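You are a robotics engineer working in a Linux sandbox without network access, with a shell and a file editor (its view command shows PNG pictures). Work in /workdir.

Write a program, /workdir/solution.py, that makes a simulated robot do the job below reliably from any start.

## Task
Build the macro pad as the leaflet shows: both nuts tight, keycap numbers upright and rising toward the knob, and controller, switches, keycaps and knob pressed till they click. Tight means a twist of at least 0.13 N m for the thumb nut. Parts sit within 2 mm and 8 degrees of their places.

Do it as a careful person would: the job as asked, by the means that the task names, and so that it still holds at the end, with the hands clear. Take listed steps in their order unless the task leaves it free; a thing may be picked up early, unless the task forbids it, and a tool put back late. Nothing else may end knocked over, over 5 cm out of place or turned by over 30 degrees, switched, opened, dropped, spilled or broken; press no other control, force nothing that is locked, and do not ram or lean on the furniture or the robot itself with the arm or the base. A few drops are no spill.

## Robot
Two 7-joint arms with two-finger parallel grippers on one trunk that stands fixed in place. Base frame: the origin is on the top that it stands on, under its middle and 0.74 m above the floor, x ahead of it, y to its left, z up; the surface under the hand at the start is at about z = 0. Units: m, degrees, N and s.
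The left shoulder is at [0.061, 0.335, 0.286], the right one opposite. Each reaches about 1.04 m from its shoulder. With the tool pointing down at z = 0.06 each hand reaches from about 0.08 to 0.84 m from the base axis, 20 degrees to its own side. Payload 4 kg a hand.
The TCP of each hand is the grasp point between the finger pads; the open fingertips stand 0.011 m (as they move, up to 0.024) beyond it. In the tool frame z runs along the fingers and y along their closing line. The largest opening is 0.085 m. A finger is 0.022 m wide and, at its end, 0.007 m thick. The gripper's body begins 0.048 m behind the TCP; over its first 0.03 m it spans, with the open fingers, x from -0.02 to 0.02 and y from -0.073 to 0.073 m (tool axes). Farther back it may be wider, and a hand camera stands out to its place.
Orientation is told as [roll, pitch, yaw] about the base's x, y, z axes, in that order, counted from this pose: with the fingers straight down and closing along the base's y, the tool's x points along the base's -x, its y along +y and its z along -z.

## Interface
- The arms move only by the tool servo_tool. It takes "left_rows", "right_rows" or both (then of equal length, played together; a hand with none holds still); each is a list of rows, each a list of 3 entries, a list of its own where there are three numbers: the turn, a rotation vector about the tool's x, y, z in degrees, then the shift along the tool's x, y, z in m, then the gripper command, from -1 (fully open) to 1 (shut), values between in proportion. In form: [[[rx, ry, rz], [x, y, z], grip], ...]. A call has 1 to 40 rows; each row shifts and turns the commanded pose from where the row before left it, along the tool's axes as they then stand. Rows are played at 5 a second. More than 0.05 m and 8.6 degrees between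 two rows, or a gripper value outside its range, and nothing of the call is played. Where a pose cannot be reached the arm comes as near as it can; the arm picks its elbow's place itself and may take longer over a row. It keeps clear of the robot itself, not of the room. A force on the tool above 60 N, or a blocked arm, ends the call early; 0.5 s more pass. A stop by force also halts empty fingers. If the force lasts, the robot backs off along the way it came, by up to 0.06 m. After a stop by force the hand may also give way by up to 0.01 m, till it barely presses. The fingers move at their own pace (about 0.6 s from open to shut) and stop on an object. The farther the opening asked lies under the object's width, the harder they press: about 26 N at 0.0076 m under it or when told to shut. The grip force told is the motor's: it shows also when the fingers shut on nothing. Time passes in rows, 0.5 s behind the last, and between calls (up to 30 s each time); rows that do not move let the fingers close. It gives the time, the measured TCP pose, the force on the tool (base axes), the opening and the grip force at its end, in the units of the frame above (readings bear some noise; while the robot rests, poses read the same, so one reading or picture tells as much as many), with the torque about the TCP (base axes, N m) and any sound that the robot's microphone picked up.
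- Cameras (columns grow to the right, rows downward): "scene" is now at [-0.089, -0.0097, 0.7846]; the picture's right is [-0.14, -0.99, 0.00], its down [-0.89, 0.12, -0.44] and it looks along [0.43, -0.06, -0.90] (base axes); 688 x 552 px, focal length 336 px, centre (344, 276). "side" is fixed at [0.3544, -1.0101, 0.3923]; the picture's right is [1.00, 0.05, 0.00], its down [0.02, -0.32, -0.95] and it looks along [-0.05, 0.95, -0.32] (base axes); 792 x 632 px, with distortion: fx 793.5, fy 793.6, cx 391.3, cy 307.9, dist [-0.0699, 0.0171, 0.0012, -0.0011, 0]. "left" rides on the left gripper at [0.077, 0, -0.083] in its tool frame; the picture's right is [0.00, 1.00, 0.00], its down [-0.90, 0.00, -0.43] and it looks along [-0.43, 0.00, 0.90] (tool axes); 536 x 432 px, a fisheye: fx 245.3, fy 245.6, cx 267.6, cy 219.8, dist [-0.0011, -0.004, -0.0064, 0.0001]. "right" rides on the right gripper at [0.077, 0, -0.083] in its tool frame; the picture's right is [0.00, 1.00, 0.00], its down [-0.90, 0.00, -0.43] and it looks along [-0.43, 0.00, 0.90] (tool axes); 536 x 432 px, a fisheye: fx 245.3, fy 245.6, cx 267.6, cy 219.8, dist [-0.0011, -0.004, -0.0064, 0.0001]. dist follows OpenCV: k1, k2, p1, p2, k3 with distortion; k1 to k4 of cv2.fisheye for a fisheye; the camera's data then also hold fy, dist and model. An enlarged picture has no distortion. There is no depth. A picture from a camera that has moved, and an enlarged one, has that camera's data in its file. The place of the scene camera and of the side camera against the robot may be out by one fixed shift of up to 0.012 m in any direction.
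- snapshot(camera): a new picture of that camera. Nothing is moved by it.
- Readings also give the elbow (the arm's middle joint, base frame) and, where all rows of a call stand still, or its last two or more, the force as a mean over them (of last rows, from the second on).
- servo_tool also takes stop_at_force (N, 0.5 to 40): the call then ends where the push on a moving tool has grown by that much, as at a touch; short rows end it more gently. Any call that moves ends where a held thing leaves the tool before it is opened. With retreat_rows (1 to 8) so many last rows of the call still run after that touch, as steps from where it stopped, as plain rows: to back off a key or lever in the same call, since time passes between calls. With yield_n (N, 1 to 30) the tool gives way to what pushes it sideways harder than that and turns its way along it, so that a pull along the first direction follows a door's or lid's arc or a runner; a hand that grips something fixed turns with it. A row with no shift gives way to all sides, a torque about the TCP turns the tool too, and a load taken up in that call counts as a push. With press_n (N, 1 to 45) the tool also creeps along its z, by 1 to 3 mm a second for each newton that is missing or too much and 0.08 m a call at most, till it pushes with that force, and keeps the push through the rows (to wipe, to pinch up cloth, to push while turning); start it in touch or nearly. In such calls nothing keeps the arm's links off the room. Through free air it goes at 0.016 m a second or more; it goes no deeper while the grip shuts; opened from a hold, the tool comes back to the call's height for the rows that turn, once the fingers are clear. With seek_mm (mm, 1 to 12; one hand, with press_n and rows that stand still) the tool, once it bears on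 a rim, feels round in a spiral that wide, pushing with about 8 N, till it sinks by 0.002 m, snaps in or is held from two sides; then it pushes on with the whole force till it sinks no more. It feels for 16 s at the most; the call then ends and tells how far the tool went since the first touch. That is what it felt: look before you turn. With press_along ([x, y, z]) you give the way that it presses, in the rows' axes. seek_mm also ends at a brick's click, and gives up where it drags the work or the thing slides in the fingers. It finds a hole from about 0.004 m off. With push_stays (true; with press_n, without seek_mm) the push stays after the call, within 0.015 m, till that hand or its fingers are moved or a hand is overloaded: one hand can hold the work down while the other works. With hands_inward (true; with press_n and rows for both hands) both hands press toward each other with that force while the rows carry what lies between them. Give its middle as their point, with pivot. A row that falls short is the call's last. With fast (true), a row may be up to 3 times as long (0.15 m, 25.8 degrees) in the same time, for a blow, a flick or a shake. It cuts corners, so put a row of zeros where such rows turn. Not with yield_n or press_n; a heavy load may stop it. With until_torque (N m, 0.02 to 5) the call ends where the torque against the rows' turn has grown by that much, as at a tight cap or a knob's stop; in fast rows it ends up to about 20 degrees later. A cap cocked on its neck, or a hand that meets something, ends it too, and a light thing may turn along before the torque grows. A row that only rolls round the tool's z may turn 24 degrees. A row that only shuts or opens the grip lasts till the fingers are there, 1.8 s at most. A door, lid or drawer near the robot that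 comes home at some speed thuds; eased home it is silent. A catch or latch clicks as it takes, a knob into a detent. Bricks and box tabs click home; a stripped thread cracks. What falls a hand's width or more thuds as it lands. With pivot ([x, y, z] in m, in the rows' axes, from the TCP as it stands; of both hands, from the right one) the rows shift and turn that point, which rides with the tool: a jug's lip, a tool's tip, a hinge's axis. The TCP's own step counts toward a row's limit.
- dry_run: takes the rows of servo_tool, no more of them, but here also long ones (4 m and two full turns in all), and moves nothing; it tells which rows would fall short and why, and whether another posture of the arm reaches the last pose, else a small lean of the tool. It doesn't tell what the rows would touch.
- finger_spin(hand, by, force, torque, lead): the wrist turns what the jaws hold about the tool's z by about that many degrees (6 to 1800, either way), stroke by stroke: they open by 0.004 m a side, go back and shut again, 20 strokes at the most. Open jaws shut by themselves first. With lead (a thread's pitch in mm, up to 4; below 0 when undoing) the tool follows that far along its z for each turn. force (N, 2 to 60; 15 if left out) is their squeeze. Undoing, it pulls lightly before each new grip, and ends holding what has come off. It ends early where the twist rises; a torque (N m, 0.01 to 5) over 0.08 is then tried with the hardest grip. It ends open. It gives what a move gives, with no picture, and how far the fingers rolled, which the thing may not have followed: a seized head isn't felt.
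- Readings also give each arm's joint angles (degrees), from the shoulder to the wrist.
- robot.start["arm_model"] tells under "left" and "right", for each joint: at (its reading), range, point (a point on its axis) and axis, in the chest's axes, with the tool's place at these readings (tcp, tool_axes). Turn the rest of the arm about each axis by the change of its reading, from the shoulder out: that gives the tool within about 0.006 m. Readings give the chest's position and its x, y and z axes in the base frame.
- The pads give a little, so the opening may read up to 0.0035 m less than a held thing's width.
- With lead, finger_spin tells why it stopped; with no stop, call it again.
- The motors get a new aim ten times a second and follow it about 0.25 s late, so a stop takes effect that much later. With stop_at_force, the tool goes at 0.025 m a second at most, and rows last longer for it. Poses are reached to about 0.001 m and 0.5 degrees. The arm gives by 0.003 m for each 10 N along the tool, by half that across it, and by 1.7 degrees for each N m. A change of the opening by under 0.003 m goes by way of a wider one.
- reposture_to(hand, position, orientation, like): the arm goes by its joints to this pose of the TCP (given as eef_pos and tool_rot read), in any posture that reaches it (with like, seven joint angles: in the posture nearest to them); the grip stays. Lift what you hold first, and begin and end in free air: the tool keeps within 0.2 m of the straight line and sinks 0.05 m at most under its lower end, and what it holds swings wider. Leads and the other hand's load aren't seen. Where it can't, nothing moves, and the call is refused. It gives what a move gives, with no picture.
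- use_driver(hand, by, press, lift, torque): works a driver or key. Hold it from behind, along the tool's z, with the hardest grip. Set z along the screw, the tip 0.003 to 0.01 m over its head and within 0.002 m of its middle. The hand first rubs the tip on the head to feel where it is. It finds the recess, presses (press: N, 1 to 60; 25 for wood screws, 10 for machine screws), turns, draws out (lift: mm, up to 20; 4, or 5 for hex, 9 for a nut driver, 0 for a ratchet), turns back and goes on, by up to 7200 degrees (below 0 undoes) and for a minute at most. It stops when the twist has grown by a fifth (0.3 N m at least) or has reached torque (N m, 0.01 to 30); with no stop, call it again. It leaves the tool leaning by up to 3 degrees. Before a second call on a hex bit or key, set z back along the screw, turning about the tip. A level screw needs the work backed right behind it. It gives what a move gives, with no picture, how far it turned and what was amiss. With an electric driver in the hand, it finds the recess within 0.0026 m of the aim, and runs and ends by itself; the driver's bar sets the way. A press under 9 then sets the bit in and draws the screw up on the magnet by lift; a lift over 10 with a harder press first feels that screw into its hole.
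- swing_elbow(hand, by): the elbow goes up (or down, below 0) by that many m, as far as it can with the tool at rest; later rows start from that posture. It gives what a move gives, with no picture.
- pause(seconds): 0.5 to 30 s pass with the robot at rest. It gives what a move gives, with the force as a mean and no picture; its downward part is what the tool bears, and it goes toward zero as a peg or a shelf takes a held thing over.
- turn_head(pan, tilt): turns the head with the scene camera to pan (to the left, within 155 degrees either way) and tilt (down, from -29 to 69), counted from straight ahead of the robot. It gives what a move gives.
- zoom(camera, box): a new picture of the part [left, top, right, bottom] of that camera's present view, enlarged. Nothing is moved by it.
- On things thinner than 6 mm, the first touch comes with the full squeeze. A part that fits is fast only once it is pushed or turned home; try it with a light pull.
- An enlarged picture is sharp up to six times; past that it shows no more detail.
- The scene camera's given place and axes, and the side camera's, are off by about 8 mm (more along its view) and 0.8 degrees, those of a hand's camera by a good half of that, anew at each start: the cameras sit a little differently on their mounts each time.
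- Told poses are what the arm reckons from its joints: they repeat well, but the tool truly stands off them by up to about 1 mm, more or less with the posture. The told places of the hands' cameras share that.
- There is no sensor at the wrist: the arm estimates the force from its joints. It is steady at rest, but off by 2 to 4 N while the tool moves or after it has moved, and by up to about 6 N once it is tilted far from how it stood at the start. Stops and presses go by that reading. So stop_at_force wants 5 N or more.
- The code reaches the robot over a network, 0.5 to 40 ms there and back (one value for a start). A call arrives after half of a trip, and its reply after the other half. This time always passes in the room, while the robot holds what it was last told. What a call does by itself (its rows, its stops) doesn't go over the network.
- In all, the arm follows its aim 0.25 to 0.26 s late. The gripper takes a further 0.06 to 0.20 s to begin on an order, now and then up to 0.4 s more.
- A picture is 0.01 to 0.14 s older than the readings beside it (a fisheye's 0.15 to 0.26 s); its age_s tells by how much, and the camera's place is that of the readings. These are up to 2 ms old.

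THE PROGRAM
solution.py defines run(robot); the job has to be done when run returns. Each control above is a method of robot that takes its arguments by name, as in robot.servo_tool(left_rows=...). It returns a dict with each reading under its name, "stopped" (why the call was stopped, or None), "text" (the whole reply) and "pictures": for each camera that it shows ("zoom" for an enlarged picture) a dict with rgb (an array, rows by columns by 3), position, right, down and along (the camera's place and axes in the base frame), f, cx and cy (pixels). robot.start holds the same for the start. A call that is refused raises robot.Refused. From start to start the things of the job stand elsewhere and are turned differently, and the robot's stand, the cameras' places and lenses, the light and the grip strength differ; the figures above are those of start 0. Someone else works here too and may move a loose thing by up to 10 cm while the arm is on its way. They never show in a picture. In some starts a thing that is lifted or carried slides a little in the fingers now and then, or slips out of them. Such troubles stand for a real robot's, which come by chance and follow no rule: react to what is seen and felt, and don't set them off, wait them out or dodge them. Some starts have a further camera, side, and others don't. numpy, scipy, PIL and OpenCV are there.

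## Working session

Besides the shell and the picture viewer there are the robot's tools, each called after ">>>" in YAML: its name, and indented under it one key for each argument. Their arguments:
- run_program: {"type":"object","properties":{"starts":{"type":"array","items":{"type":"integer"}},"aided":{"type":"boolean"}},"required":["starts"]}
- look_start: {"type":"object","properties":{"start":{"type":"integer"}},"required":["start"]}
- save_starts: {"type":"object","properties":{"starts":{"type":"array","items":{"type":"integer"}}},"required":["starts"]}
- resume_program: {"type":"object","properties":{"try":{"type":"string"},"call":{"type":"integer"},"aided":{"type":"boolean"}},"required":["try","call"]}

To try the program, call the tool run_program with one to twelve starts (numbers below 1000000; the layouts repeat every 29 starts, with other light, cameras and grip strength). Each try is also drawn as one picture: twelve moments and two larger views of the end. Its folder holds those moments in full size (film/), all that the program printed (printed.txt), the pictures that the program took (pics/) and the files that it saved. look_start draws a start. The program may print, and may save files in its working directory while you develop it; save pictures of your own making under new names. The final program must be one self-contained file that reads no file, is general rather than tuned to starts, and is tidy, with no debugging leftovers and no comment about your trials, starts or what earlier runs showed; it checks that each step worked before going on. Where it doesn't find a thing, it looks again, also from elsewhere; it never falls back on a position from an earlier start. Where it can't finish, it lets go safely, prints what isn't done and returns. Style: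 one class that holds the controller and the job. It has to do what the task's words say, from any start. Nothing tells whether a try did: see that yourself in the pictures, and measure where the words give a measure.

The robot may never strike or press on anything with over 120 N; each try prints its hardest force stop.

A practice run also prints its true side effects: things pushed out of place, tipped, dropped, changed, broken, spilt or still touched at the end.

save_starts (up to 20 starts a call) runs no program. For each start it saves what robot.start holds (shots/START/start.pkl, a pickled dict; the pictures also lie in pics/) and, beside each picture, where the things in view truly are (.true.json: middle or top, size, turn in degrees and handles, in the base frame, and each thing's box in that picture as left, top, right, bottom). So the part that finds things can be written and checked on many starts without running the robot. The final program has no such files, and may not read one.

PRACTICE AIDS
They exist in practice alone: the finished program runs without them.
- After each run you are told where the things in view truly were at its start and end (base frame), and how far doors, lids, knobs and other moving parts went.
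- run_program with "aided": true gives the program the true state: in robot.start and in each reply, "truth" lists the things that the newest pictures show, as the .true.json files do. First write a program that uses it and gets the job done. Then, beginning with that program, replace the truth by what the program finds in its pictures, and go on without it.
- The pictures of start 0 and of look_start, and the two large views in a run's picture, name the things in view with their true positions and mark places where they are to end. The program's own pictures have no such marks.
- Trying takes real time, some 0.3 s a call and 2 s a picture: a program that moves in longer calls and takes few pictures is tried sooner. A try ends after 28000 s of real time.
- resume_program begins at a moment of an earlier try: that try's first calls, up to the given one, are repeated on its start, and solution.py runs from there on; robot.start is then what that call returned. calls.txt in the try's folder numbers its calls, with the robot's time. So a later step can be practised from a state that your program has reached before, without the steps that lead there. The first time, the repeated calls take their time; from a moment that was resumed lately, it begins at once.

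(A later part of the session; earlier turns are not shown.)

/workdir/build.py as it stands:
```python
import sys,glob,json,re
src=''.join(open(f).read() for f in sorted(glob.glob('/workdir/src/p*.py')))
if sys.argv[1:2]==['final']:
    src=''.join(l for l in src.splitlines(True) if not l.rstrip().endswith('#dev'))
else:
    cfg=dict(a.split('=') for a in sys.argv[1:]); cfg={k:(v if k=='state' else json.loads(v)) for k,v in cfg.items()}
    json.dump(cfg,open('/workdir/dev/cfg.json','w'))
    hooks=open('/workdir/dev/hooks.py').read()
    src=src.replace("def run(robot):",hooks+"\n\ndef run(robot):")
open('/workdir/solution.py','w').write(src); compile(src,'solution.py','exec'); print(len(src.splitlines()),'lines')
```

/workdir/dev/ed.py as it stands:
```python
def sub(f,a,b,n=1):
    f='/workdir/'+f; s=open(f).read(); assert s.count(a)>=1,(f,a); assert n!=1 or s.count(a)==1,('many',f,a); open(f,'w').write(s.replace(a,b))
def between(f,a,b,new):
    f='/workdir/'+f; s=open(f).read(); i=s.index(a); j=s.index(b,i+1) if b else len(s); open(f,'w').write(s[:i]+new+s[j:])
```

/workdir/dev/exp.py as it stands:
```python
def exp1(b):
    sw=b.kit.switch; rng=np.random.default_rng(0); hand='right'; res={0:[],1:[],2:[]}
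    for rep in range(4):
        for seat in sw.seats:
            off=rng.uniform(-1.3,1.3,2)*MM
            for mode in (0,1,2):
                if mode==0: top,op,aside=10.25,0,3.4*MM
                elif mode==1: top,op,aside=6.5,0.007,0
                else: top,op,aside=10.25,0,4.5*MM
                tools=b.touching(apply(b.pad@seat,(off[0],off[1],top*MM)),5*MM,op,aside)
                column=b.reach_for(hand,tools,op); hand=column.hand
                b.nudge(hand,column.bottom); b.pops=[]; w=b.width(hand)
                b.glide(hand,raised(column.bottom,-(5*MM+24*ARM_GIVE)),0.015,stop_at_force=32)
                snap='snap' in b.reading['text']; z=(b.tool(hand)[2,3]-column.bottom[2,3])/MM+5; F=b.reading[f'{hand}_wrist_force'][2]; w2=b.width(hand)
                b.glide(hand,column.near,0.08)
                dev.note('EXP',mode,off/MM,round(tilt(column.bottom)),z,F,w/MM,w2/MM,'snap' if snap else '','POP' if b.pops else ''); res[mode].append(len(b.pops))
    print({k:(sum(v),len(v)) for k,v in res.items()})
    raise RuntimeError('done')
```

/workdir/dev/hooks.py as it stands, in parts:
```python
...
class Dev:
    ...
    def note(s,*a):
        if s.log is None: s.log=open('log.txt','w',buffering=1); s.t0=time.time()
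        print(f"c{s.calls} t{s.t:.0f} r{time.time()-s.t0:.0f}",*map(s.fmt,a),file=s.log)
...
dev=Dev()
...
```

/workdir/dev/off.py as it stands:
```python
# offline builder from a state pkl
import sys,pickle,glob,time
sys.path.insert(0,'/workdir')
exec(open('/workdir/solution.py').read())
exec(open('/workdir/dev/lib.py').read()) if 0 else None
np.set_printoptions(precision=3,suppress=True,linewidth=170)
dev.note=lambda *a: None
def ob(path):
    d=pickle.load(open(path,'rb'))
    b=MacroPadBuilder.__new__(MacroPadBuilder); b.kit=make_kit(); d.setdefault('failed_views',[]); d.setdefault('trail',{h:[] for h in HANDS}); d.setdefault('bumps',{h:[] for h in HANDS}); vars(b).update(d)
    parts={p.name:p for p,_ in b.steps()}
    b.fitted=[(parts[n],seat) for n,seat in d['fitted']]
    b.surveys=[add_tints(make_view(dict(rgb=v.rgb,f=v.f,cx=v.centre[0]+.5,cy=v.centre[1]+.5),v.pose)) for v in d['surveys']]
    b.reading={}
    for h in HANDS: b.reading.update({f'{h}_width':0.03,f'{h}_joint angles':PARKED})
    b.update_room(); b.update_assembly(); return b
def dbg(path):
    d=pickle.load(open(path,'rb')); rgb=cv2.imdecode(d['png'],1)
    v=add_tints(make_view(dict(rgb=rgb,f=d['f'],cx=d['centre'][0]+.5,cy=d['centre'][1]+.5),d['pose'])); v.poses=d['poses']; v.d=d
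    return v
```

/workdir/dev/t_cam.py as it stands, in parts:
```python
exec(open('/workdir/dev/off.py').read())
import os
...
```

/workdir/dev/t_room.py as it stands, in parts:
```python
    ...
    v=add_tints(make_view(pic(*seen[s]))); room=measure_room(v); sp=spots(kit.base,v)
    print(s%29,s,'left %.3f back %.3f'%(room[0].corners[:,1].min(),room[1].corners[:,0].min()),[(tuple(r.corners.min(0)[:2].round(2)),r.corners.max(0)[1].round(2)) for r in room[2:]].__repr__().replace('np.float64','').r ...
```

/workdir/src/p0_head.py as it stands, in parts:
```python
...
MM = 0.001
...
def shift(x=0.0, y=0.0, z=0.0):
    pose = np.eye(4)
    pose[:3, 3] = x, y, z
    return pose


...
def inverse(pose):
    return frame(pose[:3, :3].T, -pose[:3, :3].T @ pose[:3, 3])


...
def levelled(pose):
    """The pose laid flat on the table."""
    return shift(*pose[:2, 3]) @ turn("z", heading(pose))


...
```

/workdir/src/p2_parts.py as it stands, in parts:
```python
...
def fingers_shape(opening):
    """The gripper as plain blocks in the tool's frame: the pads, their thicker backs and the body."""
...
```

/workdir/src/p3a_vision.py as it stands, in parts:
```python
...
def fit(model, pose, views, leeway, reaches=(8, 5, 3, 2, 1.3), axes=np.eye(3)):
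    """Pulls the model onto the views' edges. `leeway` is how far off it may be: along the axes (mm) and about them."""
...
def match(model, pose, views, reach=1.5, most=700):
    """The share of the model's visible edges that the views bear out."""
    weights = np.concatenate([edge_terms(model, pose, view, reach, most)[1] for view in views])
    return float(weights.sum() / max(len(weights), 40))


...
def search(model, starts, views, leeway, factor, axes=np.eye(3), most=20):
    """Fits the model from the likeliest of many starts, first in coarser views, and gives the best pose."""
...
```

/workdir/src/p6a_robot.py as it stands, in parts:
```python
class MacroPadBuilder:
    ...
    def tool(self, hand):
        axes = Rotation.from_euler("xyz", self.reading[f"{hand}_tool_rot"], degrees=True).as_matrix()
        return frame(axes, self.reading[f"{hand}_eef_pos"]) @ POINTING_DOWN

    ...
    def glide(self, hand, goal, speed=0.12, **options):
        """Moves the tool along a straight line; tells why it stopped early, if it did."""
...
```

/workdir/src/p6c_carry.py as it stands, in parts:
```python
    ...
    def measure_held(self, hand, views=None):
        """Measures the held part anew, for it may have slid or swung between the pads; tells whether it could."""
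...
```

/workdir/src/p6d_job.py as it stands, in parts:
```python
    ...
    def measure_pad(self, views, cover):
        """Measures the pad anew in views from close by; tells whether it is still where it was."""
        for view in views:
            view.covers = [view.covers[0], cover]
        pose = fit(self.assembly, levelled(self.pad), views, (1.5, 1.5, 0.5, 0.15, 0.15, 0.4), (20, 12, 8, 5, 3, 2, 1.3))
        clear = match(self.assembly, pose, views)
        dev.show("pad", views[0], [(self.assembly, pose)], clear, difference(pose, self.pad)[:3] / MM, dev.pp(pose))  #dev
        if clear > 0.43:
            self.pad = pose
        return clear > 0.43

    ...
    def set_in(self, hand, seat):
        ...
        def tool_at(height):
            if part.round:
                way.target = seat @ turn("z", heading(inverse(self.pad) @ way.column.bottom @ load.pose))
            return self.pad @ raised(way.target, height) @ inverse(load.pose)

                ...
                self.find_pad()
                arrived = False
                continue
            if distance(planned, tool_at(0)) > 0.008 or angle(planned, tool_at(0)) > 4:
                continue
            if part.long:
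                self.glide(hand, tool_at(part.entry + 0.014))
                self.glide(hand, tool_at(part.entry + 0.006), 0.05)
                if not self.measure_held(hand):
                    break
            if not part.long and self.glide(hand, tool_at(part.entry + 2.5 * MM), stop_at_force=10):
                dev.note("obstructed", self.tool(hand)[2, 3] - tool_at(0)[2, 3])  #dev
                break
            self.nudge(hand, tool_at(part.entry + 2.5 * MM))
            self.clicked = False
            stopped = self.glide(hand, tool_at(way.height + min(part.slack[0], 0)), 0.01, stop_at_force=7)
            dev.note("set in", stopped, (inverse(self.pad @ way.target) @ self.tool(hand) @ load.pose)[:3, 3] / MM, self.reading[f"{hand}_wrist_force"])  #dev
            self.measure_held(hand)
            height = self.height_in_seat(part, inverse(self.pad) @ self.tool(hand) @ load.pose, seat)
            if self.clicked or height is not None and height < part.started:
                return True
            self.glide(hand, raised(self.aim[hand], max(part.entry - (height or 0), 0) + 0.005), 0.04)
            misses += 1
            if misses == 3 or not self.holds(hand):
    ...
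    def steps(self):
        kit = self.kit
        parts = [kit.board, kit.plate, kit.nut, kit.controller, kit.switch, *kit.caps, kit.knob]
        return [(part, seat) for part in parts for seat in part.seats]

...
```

View /tmp/o.png

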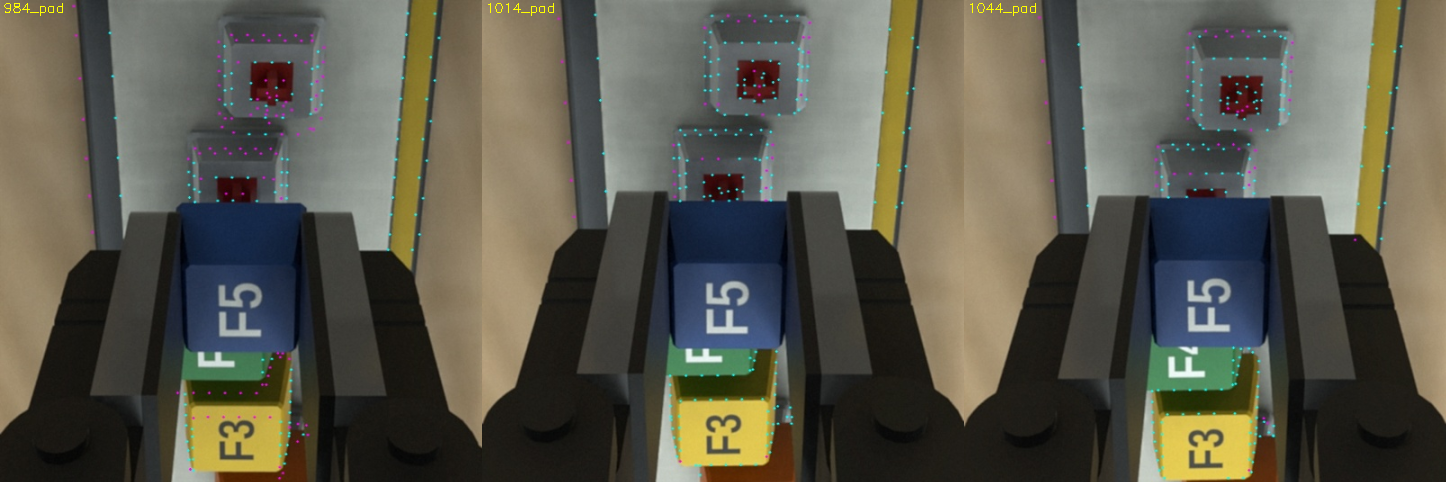

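```bash
cd /workdir; cat src/p3a_vision.py; sed -n 110,170p src/p2_parts.py; grep -h "_pad " runs/041_*/log.txt runs/039_*/log.txt | awk '{printf "%.2f\n",int($5*20)/20}' | sort | uniq -c
```

```text
# ---------------------------------------------------------------- pictures and model fitting

def make_view(picture, pose=None):
    """A pinhole picture with its camera pose (x right, y down, z along) and a smoothed copy."""
    if pose is None:
        pose = camera_pose(picture)
    rgb = np.ascontiguousarray(picture["rgb"][:, :, :3])
    tone = cv2.GaussianBlur(rgb.astype(np.float32), (0, 0), 0.9)
    return Record(rgb=rgb, tone=tone, pose=pose, f=picture["f"], covers=[],
                  centre=np.array([picture["cx"], picture["cy"]]) - 0.5, size=np.array(rgb.shape[1::-1]))


def camera_pose(picture):
    axes = np.array([picture["right"], picture["down"], picture["along"]], float).T
    return frame(Rotation.from_matrix(axes).as_matrix(), picture["position"])


def project(view, points):
    seen = apply(inverse(view.pose), points)
    return seen[..., :2] / np.maximum(seen[..., 2:], 1e-3) * view.f + view.centre


def on_level(view, pixels, z):
    """Where the pixels' rays meet the level plane at height z."""
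    flat = (np.asarray(pixels, float) - view.centre) / view.f
    rays = np.concatenate([flat, np.ones_like(flat[..., :1])], -1) @ view.pose[:3, :3].T
    return view.pose[:3, 3] + rays * (z - view.pose[2, 3]) / np.minimum(rays[..., 2:], -0.05)


def sample(image, pixels):
    pixels = pixels.astype(np.float32)
    return cv2.remap(image, pixels[..., 0], pixels[..., 1], cv2.INTER_LINEAR, borderMode=cv2.BORDER_REPLICATE)


def visible_edges(model, pose, view, most=700):
    """The edge points that the view should show: their indices, pixels and normals in the picture."""
    eye = apply(inverse(pose), view.pose[:3, 3])
    sight = unit(eye - model.points)
    first, second = np.sum(sight * model.first, 1), np.sum(sight * model.second, 1)
    shown = np.where(model.rounded, first * second < 0, np.maximum(first, second) > 0.03)
    pixels = project(view, apply(pose, model.points))
    shown &= ((pixels > 4) & (pixels < view.size - 5)).all(1) & (np.abs(np.sum(sight * model.along, 1)) < 0.97)
    index = np.flatnonzero(shown)
    index = index[np.linspace(0, len(index) - 1, min(len(index), most)).astype(int)]
    index = index[~hidden(model, model.points[index], eye)]
    for cover, place in view.covers:
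        back = inverse(place)
        index = index[~hidden(cover, apply(back @ pose, model.points[index]), apply(back, view.pose[:3, 3]))]
    ahead = project(view, apply(pose, model.points[index] + 0.1 * MM * model.along[index]))
    along = unit(ahead - pixels[index])
    return index, pixels[index], np.c_[-along[:, 1], along[:, 0]]


def nearest_edges(view, pixels, normals, reach):
    """For each point the offset along its normal to the likeliest edge in the picture, and its clearness."""
    steps = np.arange(-int(2.5 * reach) - 3, int(2.5 * reach) + 4)
    line = pixels[:, None] + steps[None, :, None] * normals[:, None]
    side = 1.5 * np.c_[normals[:, 1], -normals[:, 0]][:, None]
    profile = sum(sample(view.tone, line + k * side) for k in (-1, 0, 1)) / 3
    slope = np.linalg.norm(profile[:, 2:] - profile[:, :-2], axis=2) / 2
    before, peak, after = slope[:, :-2], slope[:, 1:-1], slope[:, 2:]
    offset = steps[2:-2] + np.clip((after - before) / (2 * np.maximum(2 * peak - before - after, 1e-6)), -0.5, 0.5)
    faint = 0.045 * (profile[:, 2:-2].mean(2) + 25)
    clear = np.where((peak >= before) & (peak > after), peak ** 2 / (peak ** 2 + faint ** 2), 0.0)
    best = np.argmax(clear * np.exp(-0.5 * (offset / reach) ** 2), axis=1)
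    rows = np.arange(len(pixels))
    return offset[rows, best], clear[rows, best]


def edge_terms(model, pose, view, reach, most=700):
    """Offsets to the picture's edges, their weights, and how they change with a step of the pose."""
    index, pixels, normals = visible_edges(model, pose, view, most)
    if not len(index):
        return np.zeros(0), np.zeros(0), np.zeros((0, 6)), np.zeros((0, 3))
    offset, clear = nearest_edges(view, pixels, normals, reach)
    points = apply(pose, model.points[index])
    seen = apply(inverse(view.pose), points)
    slope = np.c_[normals, -np.sum(normals * seen[:, :2], 1) / seen[:, 2]] * view.f / seen[:, 2:]
    slope = slope @ view.pose[:3, :3].T
    weight = clear * np.exp(-0.5 * (offset / reach) ** 2)
    return offset, weight, np.c_[slope, np.cross(points - pose[:3, 3], slope)], points


def fit(model, pose, views, leeway, reaches=(8, 5, 3, 2, 1.3), axes=np.eye(3)):
    """Pulls the model onto the views' edges. `leeway` is how far off it may be: along the axes (mm) and about them."""
    prior, spread = pose, np.r_[np.multiply(leeway[:3], MM), np.radians(leeway[3:])]
    scaled = np.kron(np.eye(2), axes) / spread
    stiffness = scaled @ scaled.T
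    for reach in reaches:
        for _ in range(4):
            matrix, pull = stiffness.copy(), stiffness @ difference(prior, pose)
            for view in views:
                offset, weight, slopes, _ = edge_terms(model, pose, view, reach)
                weight = weight / (4 * reach ** 2)
                matrix += slopes.T @ (slopes * weight[:, None])
                pull += slopes.T @ (offset * weight)
            step = np.linalg.solve(matrix, pull)
            pose = moved(pose, step)
            if np.abs(step[:3]).max() < 0.01 * MM * reach and np.abs(step[3:]).max() < 0.0005 * reach:
                break
    return pose


def match(model, pose, views, reach=1.5, most=700):
    """The share of the model's visible edges that the views bear out."""
    weights = np.concatenate([edge_terms(model, pose, view, reach, most)[1] for view in views])
    return float(weights.sum() / max(len(weights), 40))


def support(model, pose, views):
    """How strongly the views speak for a pose, to compare poses: edges that show count for it, missing ones against."""
    return float(sum(np.sum(edge_terms(model, pose, view, 1.5, 3000)[1] - 0.3) for view in views))


def coarser(view, factor):
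    """The view with so many times fewer pixels to a side."""
    tone = cv2.resize(view.tone, None, fx=1 / factor, fy=1 / factor, interpolation=cv2.INTER_AREA)
    return Record(tone=tone, pose=view.pose, f=view.f / factor, covers=view.covers,
                  centre=(view.centre + 0.5) / factor - 0.5, size=np.array(tone.shape[1::-1]))


def search(model, starts, views, leeway, factor, axes=np.eye(3), most=20):
    """Fits the model from the likeliest of many starts, first in coarser views, and gives the best pose."""
    rough = [coarser(view, factor) for view in views]
    starts = sorted(starts, key=lambda start: -match(model, start, rough, 3, 150))[:most]
    poses = [fit(model, start, rough, leeway, (5, 3, 2, 1.3), axes) for start in starts]
    poses = sorted(poses, key=lambda pose: -match(model, pose, rough))[:most // 4]
    poses = [fit(model, pose, views, leeway, (5, 3, 2, 1.3), axes) for pose in poses]
    return max(poses, key=lambda pose: support(model, pose, views))



def faces(across, half_width, half_length, x=0.0):
    """Two opposite faces of a part that may be gripped: across which heading, their size, and where along its x."""
    return Record(across=across, width=2 * half_width * MM, half_length=half_length * MM, x=x * MM)


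def make_part(name, model, colours, area, lies, likeness, sides, band, lowest, seats, entry, slack, top, **more):
    """What the robot knows of a kind of part (mm and degrees).

    colours, area: how it shows from above. lies: how it can rest, as (heading of the tilt's axis, tilt).
    likeness: the turn after which its shape is the same. band: the heights between which the pads hold it.
    lowest: how low on it the fingertips may be. entry: how far above its seat it first meets it.
    slack: the least and the most that it may be above its seat when let go. top: where to press on it.
    taper: how its faces slope. clear: the share of its edges that a picture must show.
    started: the height under which it is surely in its seat. calm: the tilts at which it may be laid down.
    slope: how far from level the line across the gripped faces may be. firm: the least hold that will do.
    """
    restings = [turn("x", by) @ turn("z", -about) for about, by in lies]
    restings = [raised(pose, -apply(pose, model.corners)[:, 2].min()) for pose in restings]
    low, high = model.corners.min(0), model.corners.max(0)
    usual = dict(long=False, round=False, legend=False, clicks=False, taper=0, clear=0.58, started=(entry - 1) * MM,
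                 calm=(0, 18), slope=0.15, firm=0.08)
    return Record(**{**usual, **more}, name=name, model=model, colours=colours, area=area, restings=restings,
                  likeness=likeness, sides=sides, band=np.multiply(band, MM), lowest=lowest * MM,
                  middle=(low + high) / 2, radius=np.linalg.norm(high - low) / 2, entry=entry * MM,
                  seats=[shift(*np.multiply(seat, MM)) for seat in seats], slack=np.multiply(slack, MM),
                  top=np.multiply(top, MM))


def make_kit():
    """The parts. `board_end` is the board as gripped by its sockets or encoder, to be laid across the base."""
    flat, board = dict(long=True, clear=0.68, started=6 * MM, calm=(0, 0)), board_shape()
    return Record(
        base=make_part("base", base_shape(), ("dark", "yellow"), 15700, [(0, 0)], 360, [], (1, 10), 1,
                       [], 0, (0, 0), (0, 0, 11), long=True, clear=0.55),
        board=make_part("board", board, ("green",), 11000, [(0, 0)], 360, [faces(90, 22, 60)], (0, 1.6), -4,
                        [(0, 0, BOARD_LEVEL)], 16, (-1, 4), (0, 0, 1.6), firm=0.62, **flat),
        board_end=make_part("board", board, ("green",), 11000, [(0, 0)], 360,
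                            [faces(90, 17.2, 10, -112), faces(0, 9.8, 10, -112), faces(0, 6, 5, 112), faces(90, 6, 5, 112)],
                            (1.6, 6.6), 2.1, itertools.product((-37, 37), (-90, -20, 20, 90), [11]), 25, (0, 0),
                            (0, 0, 1.6), firm=0.2, **flat),
        plate=make_part("plate", plate_shape(), ("grey",), 7600, [(0, 0)], 360, [faces(90, 22, 45)], (0, 5), 0.8,
                        [(0, 0, PLATE_LEVEL)], 14.4, (-1, 4), (0, -10, 5), slope=0.5, **flat),
        nut=make_part("nut", nut_shape(), ("yellow",), 260, [(0, 0), (11.25, 90), (0, 180)], 22.5,
                      [faces(by, 8.83, 1.7) for by in np.arange(11.25, 180, 22.5)], (2.5, 11.5), 2.5,
                      [(*at, PLATE_TOP) for at in STUDS], 9.5, (0, 4), (0, 0, 12),
                      round=True, started=6.5 * MM, clear=0.55),
        controller=make_part("controller", controller_shape(), ("blue", "dark"), 480,
                             [(0, 0), (0, 180), (90, 101), (270, 101)], 360, [faces(0, 9, 11), faces(90, 16.9, 6)],
                             (4.5, 8), 4, [(-112, 0, BOARD_LEVEL + 2.6)], 4, (1.5, 2), (0, -2, 9), clicks=True),
        switch=make_part("switch", switch_shape(), ("grey", "red", "dark"), 250, [(0, by) for by in (0, 31.3, 74, 110, 136)],
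                         90, [faces(0, 7.8, 7), faces(90, 7.8, 7)], (0, 1), -2.2, [(*at, PLATE_TOP) for at in KEYS],
                         8, (2, 4), (0, 0, 10.25), clicks=True, taper=11.8, started=6.5 * MM, clear=0.52, calm=(26, 33)),
        caps=[make_part(f"keycap F{i + 1}", keycap_shape(colour), (colour,), 330, [(0, 0), (0, 97.8), (0, 180)], 90,
                        [faces(0, 9, 7), faces(90, 9, 7)], (1, 11.7), 2, [(*KEYS[i], PLATE_TOP + 6.5)], 4, (1.5, 2),
                        (0, 0, 11.7), clicks=True, taper=7.8, legend=True)
              for i, colour in enumerate(CAP_COLOURS)],
        knob=make_part("knob", knob_shape(), ("grey",), 260, [(0, 0), (0, 87), (0, 180)], 15,
                       [faces(by, 9.9, 1.3) for by in np.arange(7.5, 180, 15)], (1, 15), 3, [(112, 0, BOARD_LEVEL + 12)],
                       10, (2.5, 3.5), (0, 0, 16), clicks=True, round=True, clear=0.5))
      1 0.35
      2 0.40
      3 0.45
     16 0.50
    102 0.55
    251 0.60
    463 0.65
    486 0.70
    392 0.75
    189 0.80
     70 0.85
      3 0.90
```

```bash
cd /workdir; cat > /tmp/e.py <<'E'
exec(open('/workdir/dev/ed.py').read())
f='src/p6d_job.py'
sub(f,'''        pose = fit(self.assembly, levelled(self.pad), views, (1.5, 1.5, 0.5, 0.15, 0.15, 0.4), (20, 12, 8, 5, 3, 2, 1.3))
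        clear = match(self.assembly, pose, views)
''','''        leeway, start = (1.5, 1.5, 0.5, 0.15, 0.15, 0.4), levelled(self.pad)
        poses = [fit(self.assembly, start, views, leeway, (20, 12, 8, 5, 3, 2, 1.3))]
        if match(self.assembly, poses[0], views) < 0.58:
            poses += [fit(self.assembly, levelled(poses[0]) @ shift(x * MM), views, leeway) for x in (-4, -2, 2, 4)]
        pose = max(poses, key=lambda pose: match(self.assembly, pose, views))
        clear = match(self.assembly, pose, views)
''')
sub(f,'''                if not self.measure_held(hand):
                    break
            if not part.long and self.glide(hand, tool_at(part.entry + 2.5 * MM), stop_at_force=10):
                dev.note("obstructed", self.tool(hand)[2, 3] - tool_at(0)[2, 3])  #dev
                break
''','''                if not self.measure_held(hand):
                    break
            else:
                self.glide(hand, tool_at(self.aim[hand][2, 3] - tool_at(0)[2, 3]))
                if self.glide(hand, tool_at(part.entry + 2.5 * MM), stop_at_force=10):
                    dev.note("obstructed", self.tool(hand)[2, 3] - tool_at(0)[2, 3])  #dev
                    break
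''')
E
python3 /tmp/e.py; python3 build.py; cat > /tmp/a.py <<'E'
exec(open('/workdir/dev/off.py').read())
import re
n=0
for f in sorted(glob.glob('runs/039_*/log.txt')+glob.glob('runs/041_*/log.txt')):
    run=os.path.dirname(f); last=None; prev=None
    L=open(f).read().split('\n')
    for i,l in enumerate(L):
        w=l.split()
        if len(w)<5: continue
        if w[3]=='=====': last=int(w[0][1:])
        if w[3].endswith('_pad') and float(w[4])<0.54 and last:
            try: b=ob(f'{run}/state_{last}.pkl')
            except Exception as e: continue
            v=dbg(f'{run}/dbg/{w[3]}.pkl'); part=b.steps()[len(b.fitted)][0]
            if part.long: continue
            cov=v.d['covers']; ws=[v.d['width'],v.d['width_r']]
            best=None
            for wd in ws:
                v.covers=[(fingers_shape(wd),cov[0]),(part.model,cov[1])]
                m=match(b.assembly,v.poses[0],[v])
                if best is None or abs(m-float(w[4]))<best[0]: best=(abs(m-float(w[4])),list(v.covers))
            v.covers=best[1]; p0=v.poses[0]; lee=(1.5,1.5,0.5,0.15,0.15,0.4)
            poses=[p0]+[fit(b.assembly,levelled(p0)@shift(x*MM),[v],lee) for x in(-4,-2,2,4)]
            nxt=next((k for k in L[i+1:] if '_pad ' in k),'')
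            print(run[-8:],w[3],w[4],[(round(match(b.assembly,p,[v]),2),round((inverse(p0)@p)[0,3]/MM,1)) for p in poses].__repr__().replace('np.float64',''),'next',' '.join(nxt.split()[4:8]))
E
OMP_NUM_THREADS=1 python3 /tmp/a.py
```

```text
2113 lines
_start10 831_pad 0.534 [(0.53, (0.0)), (0.54, (-1.1)), (0.53, (-0.7)), (0.52, (0.1)), (0.31, (4.0))] next 0.570 [0.24 0.13 0.55]
_start10 1146_pad 0.460 [(0.46, (0.0)), (0.26, (-4.4)), (0.43, (-0.6)), (0.46, (0.1)), (0.26, (3.9))] next 0.593 [-0.02 -0.49 0.14]
_start15 691_pad 0.408 [(0.41, (0.0)), (0.35, (-4.3)), (0.3, (-2.8)), (0.4, (0.7)), (0.52, (3.3))] next 0.518 [1.86 -1.53 -0.45]
_start15 702_pad 0.518 [(0.52, (0.0)), (0.42, (-3.5)), (0.42, (-3.4)), (0.52, (0.1)), (0.33, (4.0))] next 0.536 [0.27 0.07 0.00]
_start15 706_pad 0.536 [(0.53, (0.0)), (0.46, (-3.9)), (0.45, (-3.5)), (0.53, (0.0)), (0.37, (4.0))] next 0.544 [-0.15 0.04 0.15]
_start15 845_pad 0.363 [(0.36, (0.0)), (0.31, (-4.7)), (0.37, (-1.9)), (0.62, (1.3)), (0.35, (4.4))] next 0.649 [1.63 -1.50 0.51]
_start17 1009_pad 0.534 [(0.53, (0.0)), (0.32, (-3.9)), (0.34, (-1.8)), (0.47, (0.9)), (0.47, (1.8))] next 0.726 [-0.19 1.14 0.28]
_start69 1149_pad 0.537 [(0.53, (0.0)), (0.27, (-4.1)), (0.52, (-0.1)), (0.52, (0.1)), (0.31, (3.7))] next 0.655 [-0.87 0.22 -0.04]
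start146 178_pad 0.527 [(0.53, (0.0)), (0.41, (-4.2)), (0.59, (-0.6)), (0.78, (1.2)), (0.5, (3.6))] next 0.810 [2.56 1.99 -1.14]
start146 218_pad 0.465 [(0.46, (0.0)), (0.34, (-2.5)), (0.32, (-1.6)), (0.31, (1.7)), (0.28, (4.0))] next 0.831 [0.62 -2.14 1.00]
start147 767_pad 0.539 [(0.54, (0.0)), (0.43, (-3.3)), (0.5, (-0.8)), (0.41, (2.9)), (0.39, (3.2))] next 0.570 [1.91 -1.11 0.56]
start147 930_pad 0.522 [(0.53, (0.0)), (0.34, (-3.4)), (0.52, (-0.1)), (0.54, (0.1)), (0.3, (4.0))] next 0.683 [-0.44 1.11 0.37]
start150 194_pad 0.469 [(0.46, (0.0)), (0.35, (-4.7)), (0.52, (-0.3)), (0.4, (1.6)), (0.29, (4.0))] next 0.647 [0.36 -1.53 -0.09]
start152 984_pad 0.449 [(0.45, (0.0)), (0.37, (-4.4)), (0.45, (-1.4)), (0.66, (2.9)), (0.66, (3.0))] next 0.673 [0.85 2.64 0.18]
```

```bash
cd /workdir; python3 - <<'E'
s=open('/tmp/a.py').read()
s=s.replace("poses=[p0]+[fit(b.assembly,levelled(p0)@shift(x*MM),[v],lee) for x in(-4,-2,2,4)]",
"t0=time.time(); st=[levelled(p0)@shift(x*MM,y*MM) for x in range(-4,5) for y in range(-2,3)]; poses=[p0,search(b.assembly,st,[v],lee,2)]; t1=time.time(); poses+=[max((fit(b.assembly,levelled(p0)@shift(x*MM,y*MM),[v],lee) for x in(-4,-2,0,2,4) for y in(-1.5,0,1.5)),key=lambda p:match(b.assembly,p,[v]))]; print('%.1f %.1f'%(t1-t0,time.time()-t1),end=' ')")
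open('/tmp/b.py','w').write(s)
E
OMP_NUM_THREADS=1 python3 /tmp/b.py
```

```text
4.4 2.2 _start10 831_pad 0.534 [(0.53, (0.0)), (0.6, (0.3)), (0.54, (-1.1))] next 0.570 [0.24 0.13 0.55]
3.5 2.8 _start10 1146_pad 0.460 [(0.46, (0.0)), (0.47, (0.1)), (0.46, (0.2))] next 0.593 [-0.02 -0.49 0.14]
3.0 2.1 _start15 691_pad 0.408 [(0.41, (0.0)), (0.66, (2.7)), (0.53, (3.4))] next 0.518 [1.86 -1.53 -0.45]
3.2 2.3 _start15 702_pad 0.518 [(0.52, (0.0)), (0.65, (-0.7)), (0.52, (0.0))] next 0.536 [0.27 0.07 0.00]
3.4 2.5 _start15 706_pad 0.536 [(0.53, (0.0)), (0.66, (-0.6)), (0.54, (-0.0))] next 0.544 [-0.15 0.04 0.15]
3.5 2.7 _start15 845_pad 0.363 [(0.36, (0.0)), (0.64, (1.1)), (0.62, (1.2))] next 0.649 [1.63 -1.50 0.51]
3.9 2.7 _start17 1009_pad 0.534 [(0.53, (0.0)), (0.56, (-0.2)), (0.53, (-0.0))] next 0.726 [-0.19 1.14 0.28]
3.9 2.7 _start69 1149_pad 0.537 [(0.53, (0.0)), (0.51, (0.1)), (0.52, (0.2))] next 0.655 [-0.87 0.22 -0.04]
1.6 1.4 start146 178_pad 0.527 [(0.53, (0.0)), (0.78, (1.2)), (0.78, (1.2))] next 0.810 [2.56 1.99 -1.14]
1.8 1.4 start146 218_pad 0.465 [(0.46, (0.0)), (0.76, (0.1)), (0.74, (0.0))] next 0.831 [0.62 -2.14 1.00]
3.9 2.4 start147 767_pad 0.539 [(0.54, (0.0)), (0.55, (0.0)), (0.55, (-0.0))] next 0.570 [1.91 -1.11 0.56]
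4.1 2.8 start147 930_pad 0.522 [(0.53, (0.0)), (0.54, (0.1)), (0.54, (0.1))] next 0.683 [-0.44 1.11 0.37]
1.7 1.4 start150 194_pad 0.469 [(0.46, (0.0)), (0.64, (-0.2)), (0.63, (-0.2))] next 0.647 [0.36 -1.53 -0.09]
3.9 2.8 start152 984_pad 0.449 [(0.45, (0.0)), (0.67, (3.0)), (0.66, (3.0))] next 0.673 [0.85 2.64 0.18]
```

```bash
cd /workdir; cat > /tmp/e.py <<'E'
exec(open('/workdir/dev/ed.py').read())
f='src/p6d_job.py'
between(f,'''        leeway, start = (1.5, 1.5, 0.5''','''        clear = match(self.assembly, pose, views)
''','''        leeway = (1.5, 1.5, 0.5, 0.15, 0.15, 0.4)
        pose = fit(self.assembly, levelled(self.pad), views, leeway, (20, 12, 8, 5, 3, 2, 1.3))
        if match(self.assembly, pose, views) < 0.58:
            starts = [levelled(pose) @ shift(x * MM, y * MM) for x in range(-4, 5) for y in range(-2, 3)]
            pose = max(pose, search(self.assembly, starts, views, leeway, 2),
                       key=lambda pose: match(self.assembly, pose, views))
''')
E
python3 /tmp/e.py; grep -n -A18 "def measure_pad" src/p6d_job.py; python3 build.py; for r in 146:0 151:0 161:0 147:10 148:3; do s=${r%:*}; i=${r#*:}; echo "--- $s $i"; awk "/===== $i /,/===== $((i+1)) /" runs/041_start$s/log.txt | grep -v "rivals\|_pad \|via \[" | cut -c1-150 | cut -d' ' -f1,4- | head -32; done | head -120
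```

```text
32:    def measure_pad(self, views, cover):
33-        """Measures the pad anew in views from close by; tells whether it is still where it was."""
34-        for view in views:
35-            view.covers = [view.covers[0], cover]
36-        leeway = (1.5, 1.5, 0.5, 0.15, 0.15, 0.4)
37-        pose = fit(self.assembly, levelled(self.pad), views, leeway, (20, 12, 8, 5, 3, 2, 1.3))
38-        if match(self.assembly, pose, views) < 0.58:
39-            starts = [levelled(pose) @ shift(x * MM, y * MM) for x in range(-4, 5) for y in range(-2, 3)]
40-            pose = max(pose, search(self.assembly, starts, views, leeway, 2),
41-                       key=lambda pose: match(self.assembly, pose, views))
42-        clear = match(self.assembly, pose, views)
43-        dev.show("pad", views[0], [(self.assembly, pose)], clear, difference(pose, self.pad)[:3] / MM, dev.pp(pose))  #dev
44-        if clear > 0.43:
45-            self.pad = pose
46-        return clear > 0.43
47-
48-    # ------------------------------------------------------------ setting parts in
49-
50-    def height_in_seat(self, part, pose, seat):
2114 lines
--- 146 0
c21 ===== 0 board
c24 024_board 0.868 0.601 0.609 [199.6 134.1 0.5] yaw 87.8 tilt 0.8
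c24 grasp right move (178 -1) 0 0.486 0.863 3.937 0.026 [70 28 -0 117 1 34 107]
c28 028_close 0.808 [199.3 134.4 -1.7] yaw 87.9 tilt 0.9
c30 down None [-0.12 -0.26 0.81] (0.200 -0.700 2.800)
c31 shut 0.020 44.800 (-0.400 0.100 6.500)
c36 036_held 0.695 [-0.49 0.17 -0.18] [0.11 0.69 0.02] 0.020
c45 045_board 0.864 0.730 0.762 [207.6 -51.7 13.2] yaw -173.5 tilt 1.8
c45 grasp right seat (6 -2) 0 0.714 0.201 0.603 0.040 [60 23 -0 127 -3 31 -51]
c49 049_close 0.906 [207.7 -52.8 14.0] yaw -173.4 tilt 1.9
c51 down None [-0.08 0.47 -0.28] (-0.400 -1.800 0.700)
c52 shut 0.044 44.800 (-0.600 -1.400 0.500)
c54 STOP servo_tool stopped in row 2 (right hand): the held thing left the tool; the commanded pose is now the measured one (([0.40 0.33 0.6
c58 058_board 0.878 0.581 0.577 [209.3 -57.2 12.5] yaw -173.2 tilt 1.4
c58 grasp right seat (7 -1) 0 0.714 0.279 0.622 0.039 [60 23 -0 128 -2 30 -51]
c62 062_close 0.915 [209.5 -56.8 13.5] yaw -173.3 tilt 1.5
c64 down None [-0.06 -0.07 -0.13] (-0.700 -0.400 2.200)
c65 shut 0.044 44.800 (-0.900 0.100 2.000)
c70 070_held 0.874 [0.21 0.23 -0.13] [-0.94 -0.02 0.00] 0.044
c70 seating 0.188 0.000 0.030 [54 30 -0 112 -1 38 43] 179.177
c74 074_held 0.872 [0.65 -0.93 -0.11] [-0.09 -0.00 0.08] 0.044
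c79 079_held 0.860 [0.08 0.14 0.10] [0.13 0.03 -0.00] 0.044
c84 084_held 0.881 [0.07 0.32 -0.07] [-0.08 0.02 -0.04] 0.044
c86 set in None [-0.15 0.20 0.06] (0.300 1.400 1.500)
c89 089_held 0.883 [-0.09 -0.45 -0.17] [0.03 -0.07 0.04] 0.044
c89 off [-0.06 -0.25 0.23] 0.163 0.015
c95 095_seated 0.811 [-0.1 -0.2 0.4] yaw -0.1 tilt 0.1
c95 off [-0.14 -0.16 0.40] 0.097 0.056
c95 ===== 1 plate
--- 151 0
c21 ===== 0 board
c24 024_board 0.843 0.665 0.697 [434.6 240.9 10.9] yaw -77.4 tilt 0.3
c24 grasp left seat (-77 0) 0 0.714 0.209 0.479 0.048 [13 29 0 116 0 36 64]
c28 028_close 0.906 [434.1 241.7 11.5] yaw -77.5 tilt 0.1
c33 down None [0.06 -0.56 -0.59] (0.700 1.600 -1.600)
c34 shut 0.044 28.300 (-0.500 1.000 -1.400)
c39 039_held 0.820 [0.08 -0.37 -1.03] [0.07 0.01 -0.09] 0.044
c39 seating 0.115 0.000 0.030 [48 24 0 125 0 31 43] 179.852
c40 STOP reposture_to stopped (left hand): the held thing left the tool; the commanded pose is now the measured one (([0.43 0.24 0.09] [13.50 
c48 048_seated 0.299 [0.1 -0.1 8.2] yaw 0.2 tilt 1.5
c51 051_board 0.831 0.613 0.630 [336.7 94.6 0.6] yaw -92.1 tilt 0.6
c51 grasp left move (-2 -1) 0 0.484 0.879 4.093 0.023 [50 26 34 129 -27 33 7]
c55 055_close 0.824 [335.4 94.6 -0.7] yaw -92.2 tilt 0.7
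c58 down None [-0.22 -0.77 0.62] (-1.300 2.300 0.900)
c59 shut 0.020 28.700 (-0.600 2.600 2.500)
c64 064_held 0.780 [0.34 0.20 -0.18] [0.38 0.34 -0.46] 0.020
c73 073_board 0.833 0.670 0.714 [260.5 45.9 10.1] yaw 178.7 tilt 0.2
c73 grasp left seat (-181 0) 0 0.714 0.291 0.639 0.023 [59 24 0 125 -0 31 123]
c77 077_close 0.934 [261.0 44.5 10.7] yaw 178.7 tilt 0.1
c80 down None [0.24 0.20 0.66] (-0.700 1.900 -0.600)
c81 shut 0.044 28.800 (-0.700 2.000 3.100)
c86 086_held 0.794 [0.15 -0.59 -0.10] [-0.41 -0.60 -0.12] 0.044
c86 seating 0.180 0.000 0.031 [52 25 0 122 0 31 40] 179.281
c90 090_held 0.756 [0.58 0.30 -0.20] [-0.09 0.04 0.01] 0.044
c95 095_held 0.782 [0.17 0.20 0.10] [0.05 -0.22 -0.06] 0.044
c100 100_held 0.765 [0.09 -0.01 -0.05] [0.06 0.22 0.00] 0.044
c102 set in None [-0.09 0.36 0.11] (-1.100 3.200 0.000)
c105 105_held 0.767 [-0.24 -0.07 0.14] [0.07 -0.21 -0.04] 0.044
c105 off [0.20 0.44 -0.08] 0.132 0.236
c111 111_seated 0.833 [0.3 0.3 0.5] yaw 0.2 tilt 0.1
c111 off [0.32 0.34 0.54] 0.111 0.232
c111 ===== 1 plate
--- 161 0
c22 ===== 0 board
c27 027_board 0.777 0.333 0.380 [381.2 341.7 11.1] yaw -92.0 tilt 2.8
c27 grasp right seat (88 3) 0 0.715 0.276 1.198 0.047 [63 72 -0 20 -1 85 25]
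c32 032_close 0.866 [380.7 343.2 12.1] yaw -92.1 tilt 3.3
c37 down None [0.58 0.15 -0.64] (1.400 0.500 1.400)
c38 shut 0.044 43.900 (0.900 0.000 0.900)
c43 043_held 0.453 [-4.66 -0.41 17.50] [4.37 -11.64 -2.24] 0.000
c44 STOP reposture_to stopped (right hand): the held thing left the tool; the commanded pose is now the measured one (([0.40 0.33 0.66] [2.90
c48 048_board 0.809 0.313 0.356 [373.7 342.5 10.9] yaw -91.7 tilt 4.9
c48 grasp right seat (88 5) 0 0.715 0.795 1.563 0.046 [64 68 -0 31 -2 77 25]
c53 053_close 0.889 [373.5 343.7 12.0] yaw -91.7 tilt 5.4
c55 down None [0.10 0.28 0.25] (0.300 0.600 0.800)
c56 shut 0.044 43.500 (0.400 1.600 0.100)
c61 061_held 0.864 [0.42 -0.46 -0.22] [-0.20 -0.23 -0.20] 0.044
c61 seating 0.221 0.000 0.031 [77 45 -0 80 -0 55 -86] 179.609
c65 065_held 0.861 [-0.01 1.63 0.23] [-0.29 0.20 0.07] 0.044
c70 070_held 0.888 [-0.28 -0.25 -0.20] [0.09 -0.15 -0.01] 0.044
c75 075_held 0.911 [0.07 0.11 -0.30] [-0.18 0.10 0.02] 0.044
c77 set in None [0.05 -0.33 0.85] (0.900 0.700 3.000)
c80 080_held 0.858 [0.22 0.01 0.53] [0.21 -0.12 0.04] 0.044
c80 off [-0.15 -0.42 0.22] 0.171 0.028
c86 086_seated 0.827 [0.3 -0.3 0.3] yaw -0.0 tilt 0.1
c86 off [0.31 -0.27 0.34] 0.073 0.033
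c86 ===== 1 plate
--- 147 10
c791 ===== 10 switch
c796 796_switch 0.319 0.626 0.654 [365.2 -721.1 9.6] yaw 88.1 tilt 140.6
c797 797_switch 0.466 0.615 0.489 [348.7 -742.8 9.4] yaw 8.4 tilt 138.6
c798 798_switch 0.288 0.489 0.450 [437.7 -732.4 30.4] yaw -12.6 tilt 138.2
c803 803_switch 0.823 0.745 0.761 [352.3 228.0 9.2] yaw -40.5 tilt 30.4
c803 grasp right seat (49 30) 2 0.780 0.212 0.958 0.041 [68 39 -0 105 55 11 -70]
c807 807_close 0.674 [353.0 229.6 9.2] yaw -40.6 tilt 30.9
c811 down None [0.38 -0.28 0.57] (-0.600 1.300 -1.900)
c812 shut 0.013 35.900 (-0.700 1.800 0.300)
c817 817_held 0.734 [0.16 -0.18 0.69] [-0.14 -1.80 0.44] 0.013
c817 seating 0.147 0.002 0.043 [51 24 -0 126 1 31 -140] 178.817
c820 820_held 0.610 [-1.07 -1.98 0.08] [1.19 0.06 0.31] 0.013
c824 824_held 0.649 [0.12 0.46 -0.30] [0.78 0.86 0.59] 0.013
c827 set in None [-0.07 0.65 2.04] (1.900 1.300 0.500)
c829 829_held 0.511 [0.29 -0.40 -0.20] [0.08 0.11 0.23] 0.013
c829 off [0.83 0.52 2.32] 0.219 0.215
c834 TEXT servo_tool (heard: snap)
c834 press 24 -4.422 (3.800 1.200 6.000) 0.000 180.000
c835 TEXT servo_tool (heard: pop)
c838 838_seated 0.620 [0.5 -0.1 2.2] yaw -0.9 tilt 0.9
c838 off [0.54 -0.09 2.22] 0.854 0.859
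c844 TEXT servo_tool (heard: snap)
c844 press 24 -1.779 (-0.600 -2.100 13.900) 0.000 180.000
c848 848_seated 0.561 [0.4 0.4 1.6] yaw -0.9 tilt 1.6
c848 off [0.38 0.35 1.56] 1.554 0.880
c853 press 24 -1.581 (-0.400 -1.600 12.000) 0.000 180.000
c857 857_seated 0.578 [0.4 0.3 1.5] yaw -1.0 tilt 1.4
c857 off [0.37 0.32 1.51] 1.370 1.044
c864 press 24 -1.554 (-2.000 -1.800 14.200) 0.000 180.000
c866 ===== 11 keycap F1
--- 148 3
```

```bash
cd /workdir; python3 build.py final; awk 'length>120{print FILENAME":"FNR": "length}' src/p*.py | while IFS=: read f n l; do s=$(sed -n ${n}p $f); case "$s" in *'#dev') ;; *) echo "$f:$n:$l $s";; esac; done; grep -n "dev\b\|dev\." solution.py; python3 - <<'E'
import ast,re,collections
src=open('/workdir/solution.py').read(); t=ast.parse(src)
names=collections.Counter(re.findall(r'[A-Za-z_]\w*',src))
for n in ast.walk(t):
    if isinstance(n,ast.FunctionDef):
        if names[n.name]<2: print('unused def',n.name)
        st={x.id for x in ast.walk(n) if isinstance(x,ast.Name) and isinstance(x.ctx,ast.Store)}|{a.arg for a in n.args.args}
        ld={x.id for x in ast.walk(n) if isinstance(x,ast.Name) and isinstance(x.ctx,ast.Load)}
        if st-ld-{'_','self'}: print(n.name,'unused',st-ld-{'_','self'})
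for n in t.body:
    if isinstance(n,ast.Assign):
        for x in ast.walk(n.targets[0]):
            if isinstance(x,ast.Name) and names[x.id]<2: print('unused const',x.id)
kw=collections.Counter(k.arg for n in ast.walk(t) if isinstance(n,ast.Call) and getattr(n.func,'id','') in('Record','dict') for k in n.keywords if k.arg)
at={n.attr for n in ast.walk(t) if isinstance(n,ast.Attribute) and isinstance(n.ctx,ast.Load)}
print('fields never read',[k for k in kw if k not in at])
print('attrs never read',{n.attr for n in ast.walk(t) if isinstance(n,ast.Attribute) and isinstance(n.ctx,ast.Store)}-at)
E
```

```text
2000 lines
src/p2_parts.py:149: 124                             [faces(90, 17.2, 10, -112), faces(0, 9.8, 10, -112), faces(0, 6, 5, 112), faces(90, 6, 5, 112)],
src/p2_parts.py:161: 125         switch=make_part("switch", switch_shape(), ("grey", "red", "dark"), 250, [(0, by) for by in (0, 31.3, 74, 110, 136)],
src/p2_parts.py:163: 121                          8, (2, 4), (0, 0, 10.25), clicks=True, taper=11.8, started=6.5 * MM, clear=0.52, calm=(26, 33)),
src/p2_parts.py:169: 121                        [faces(by, 9.9, 1.3) for by in np.arange(7.5, 180, 15)], (1, 15), 3, [(112, 0, BOARD_LEVEL + 12)],
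src/p3b_find.py:243: 123     wood = cv2.morphologyEx(np.uint8((unlike(plan.tint, "wood") < 0.55) & plan.shown), cv2.MORPH_OPEN, np.ones((3, 3))) > 0
src/p4_arm.py:180: 121                 for pose, reaches in zip(rocked + rocked[:1], [(6, 4, 2, 1.3)] * len(rocked) + [(12, 8, 5, 3, 2, 1.3)])),
src/p4_arm.py:185: 121                   for x, by, z, pose in itertools.product(slides, swings, (-3, 0, 3, 6), rocked[:1 if part.long else 9])]
src/p6b_look.py:60: 121         """Shifts the head's views by as much as its camera is out, and takes the pad's colours out of the close ones."""
src/p6c_carry.py:37: 121         """The height that the fingertips must stay above beside a part; it may itself be sunk in a hole of the plate."""
src/p6c_carry.py:187: 121         """A function that tells how far places on the table are from anything there; below zero where they are in it."""
src/p6c_carry.py:208: 123             return sorted(filter(None, columns), key=lambda column: self.effort(column) + sequel(column.bottom @ load.pose)
src/p6d_job.py:24: 123         seen = [fit(self.assembly, shift(x, y) @ self.pad, self.surveys[:1], (10, 10, 0.01, 0.01, 0.01, 1), (4, 3, 2, 1.3))
unused def __init__
set_in unused {'stopped'}
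fields never read ['rgb', 'gap']
attrs never read set()
```

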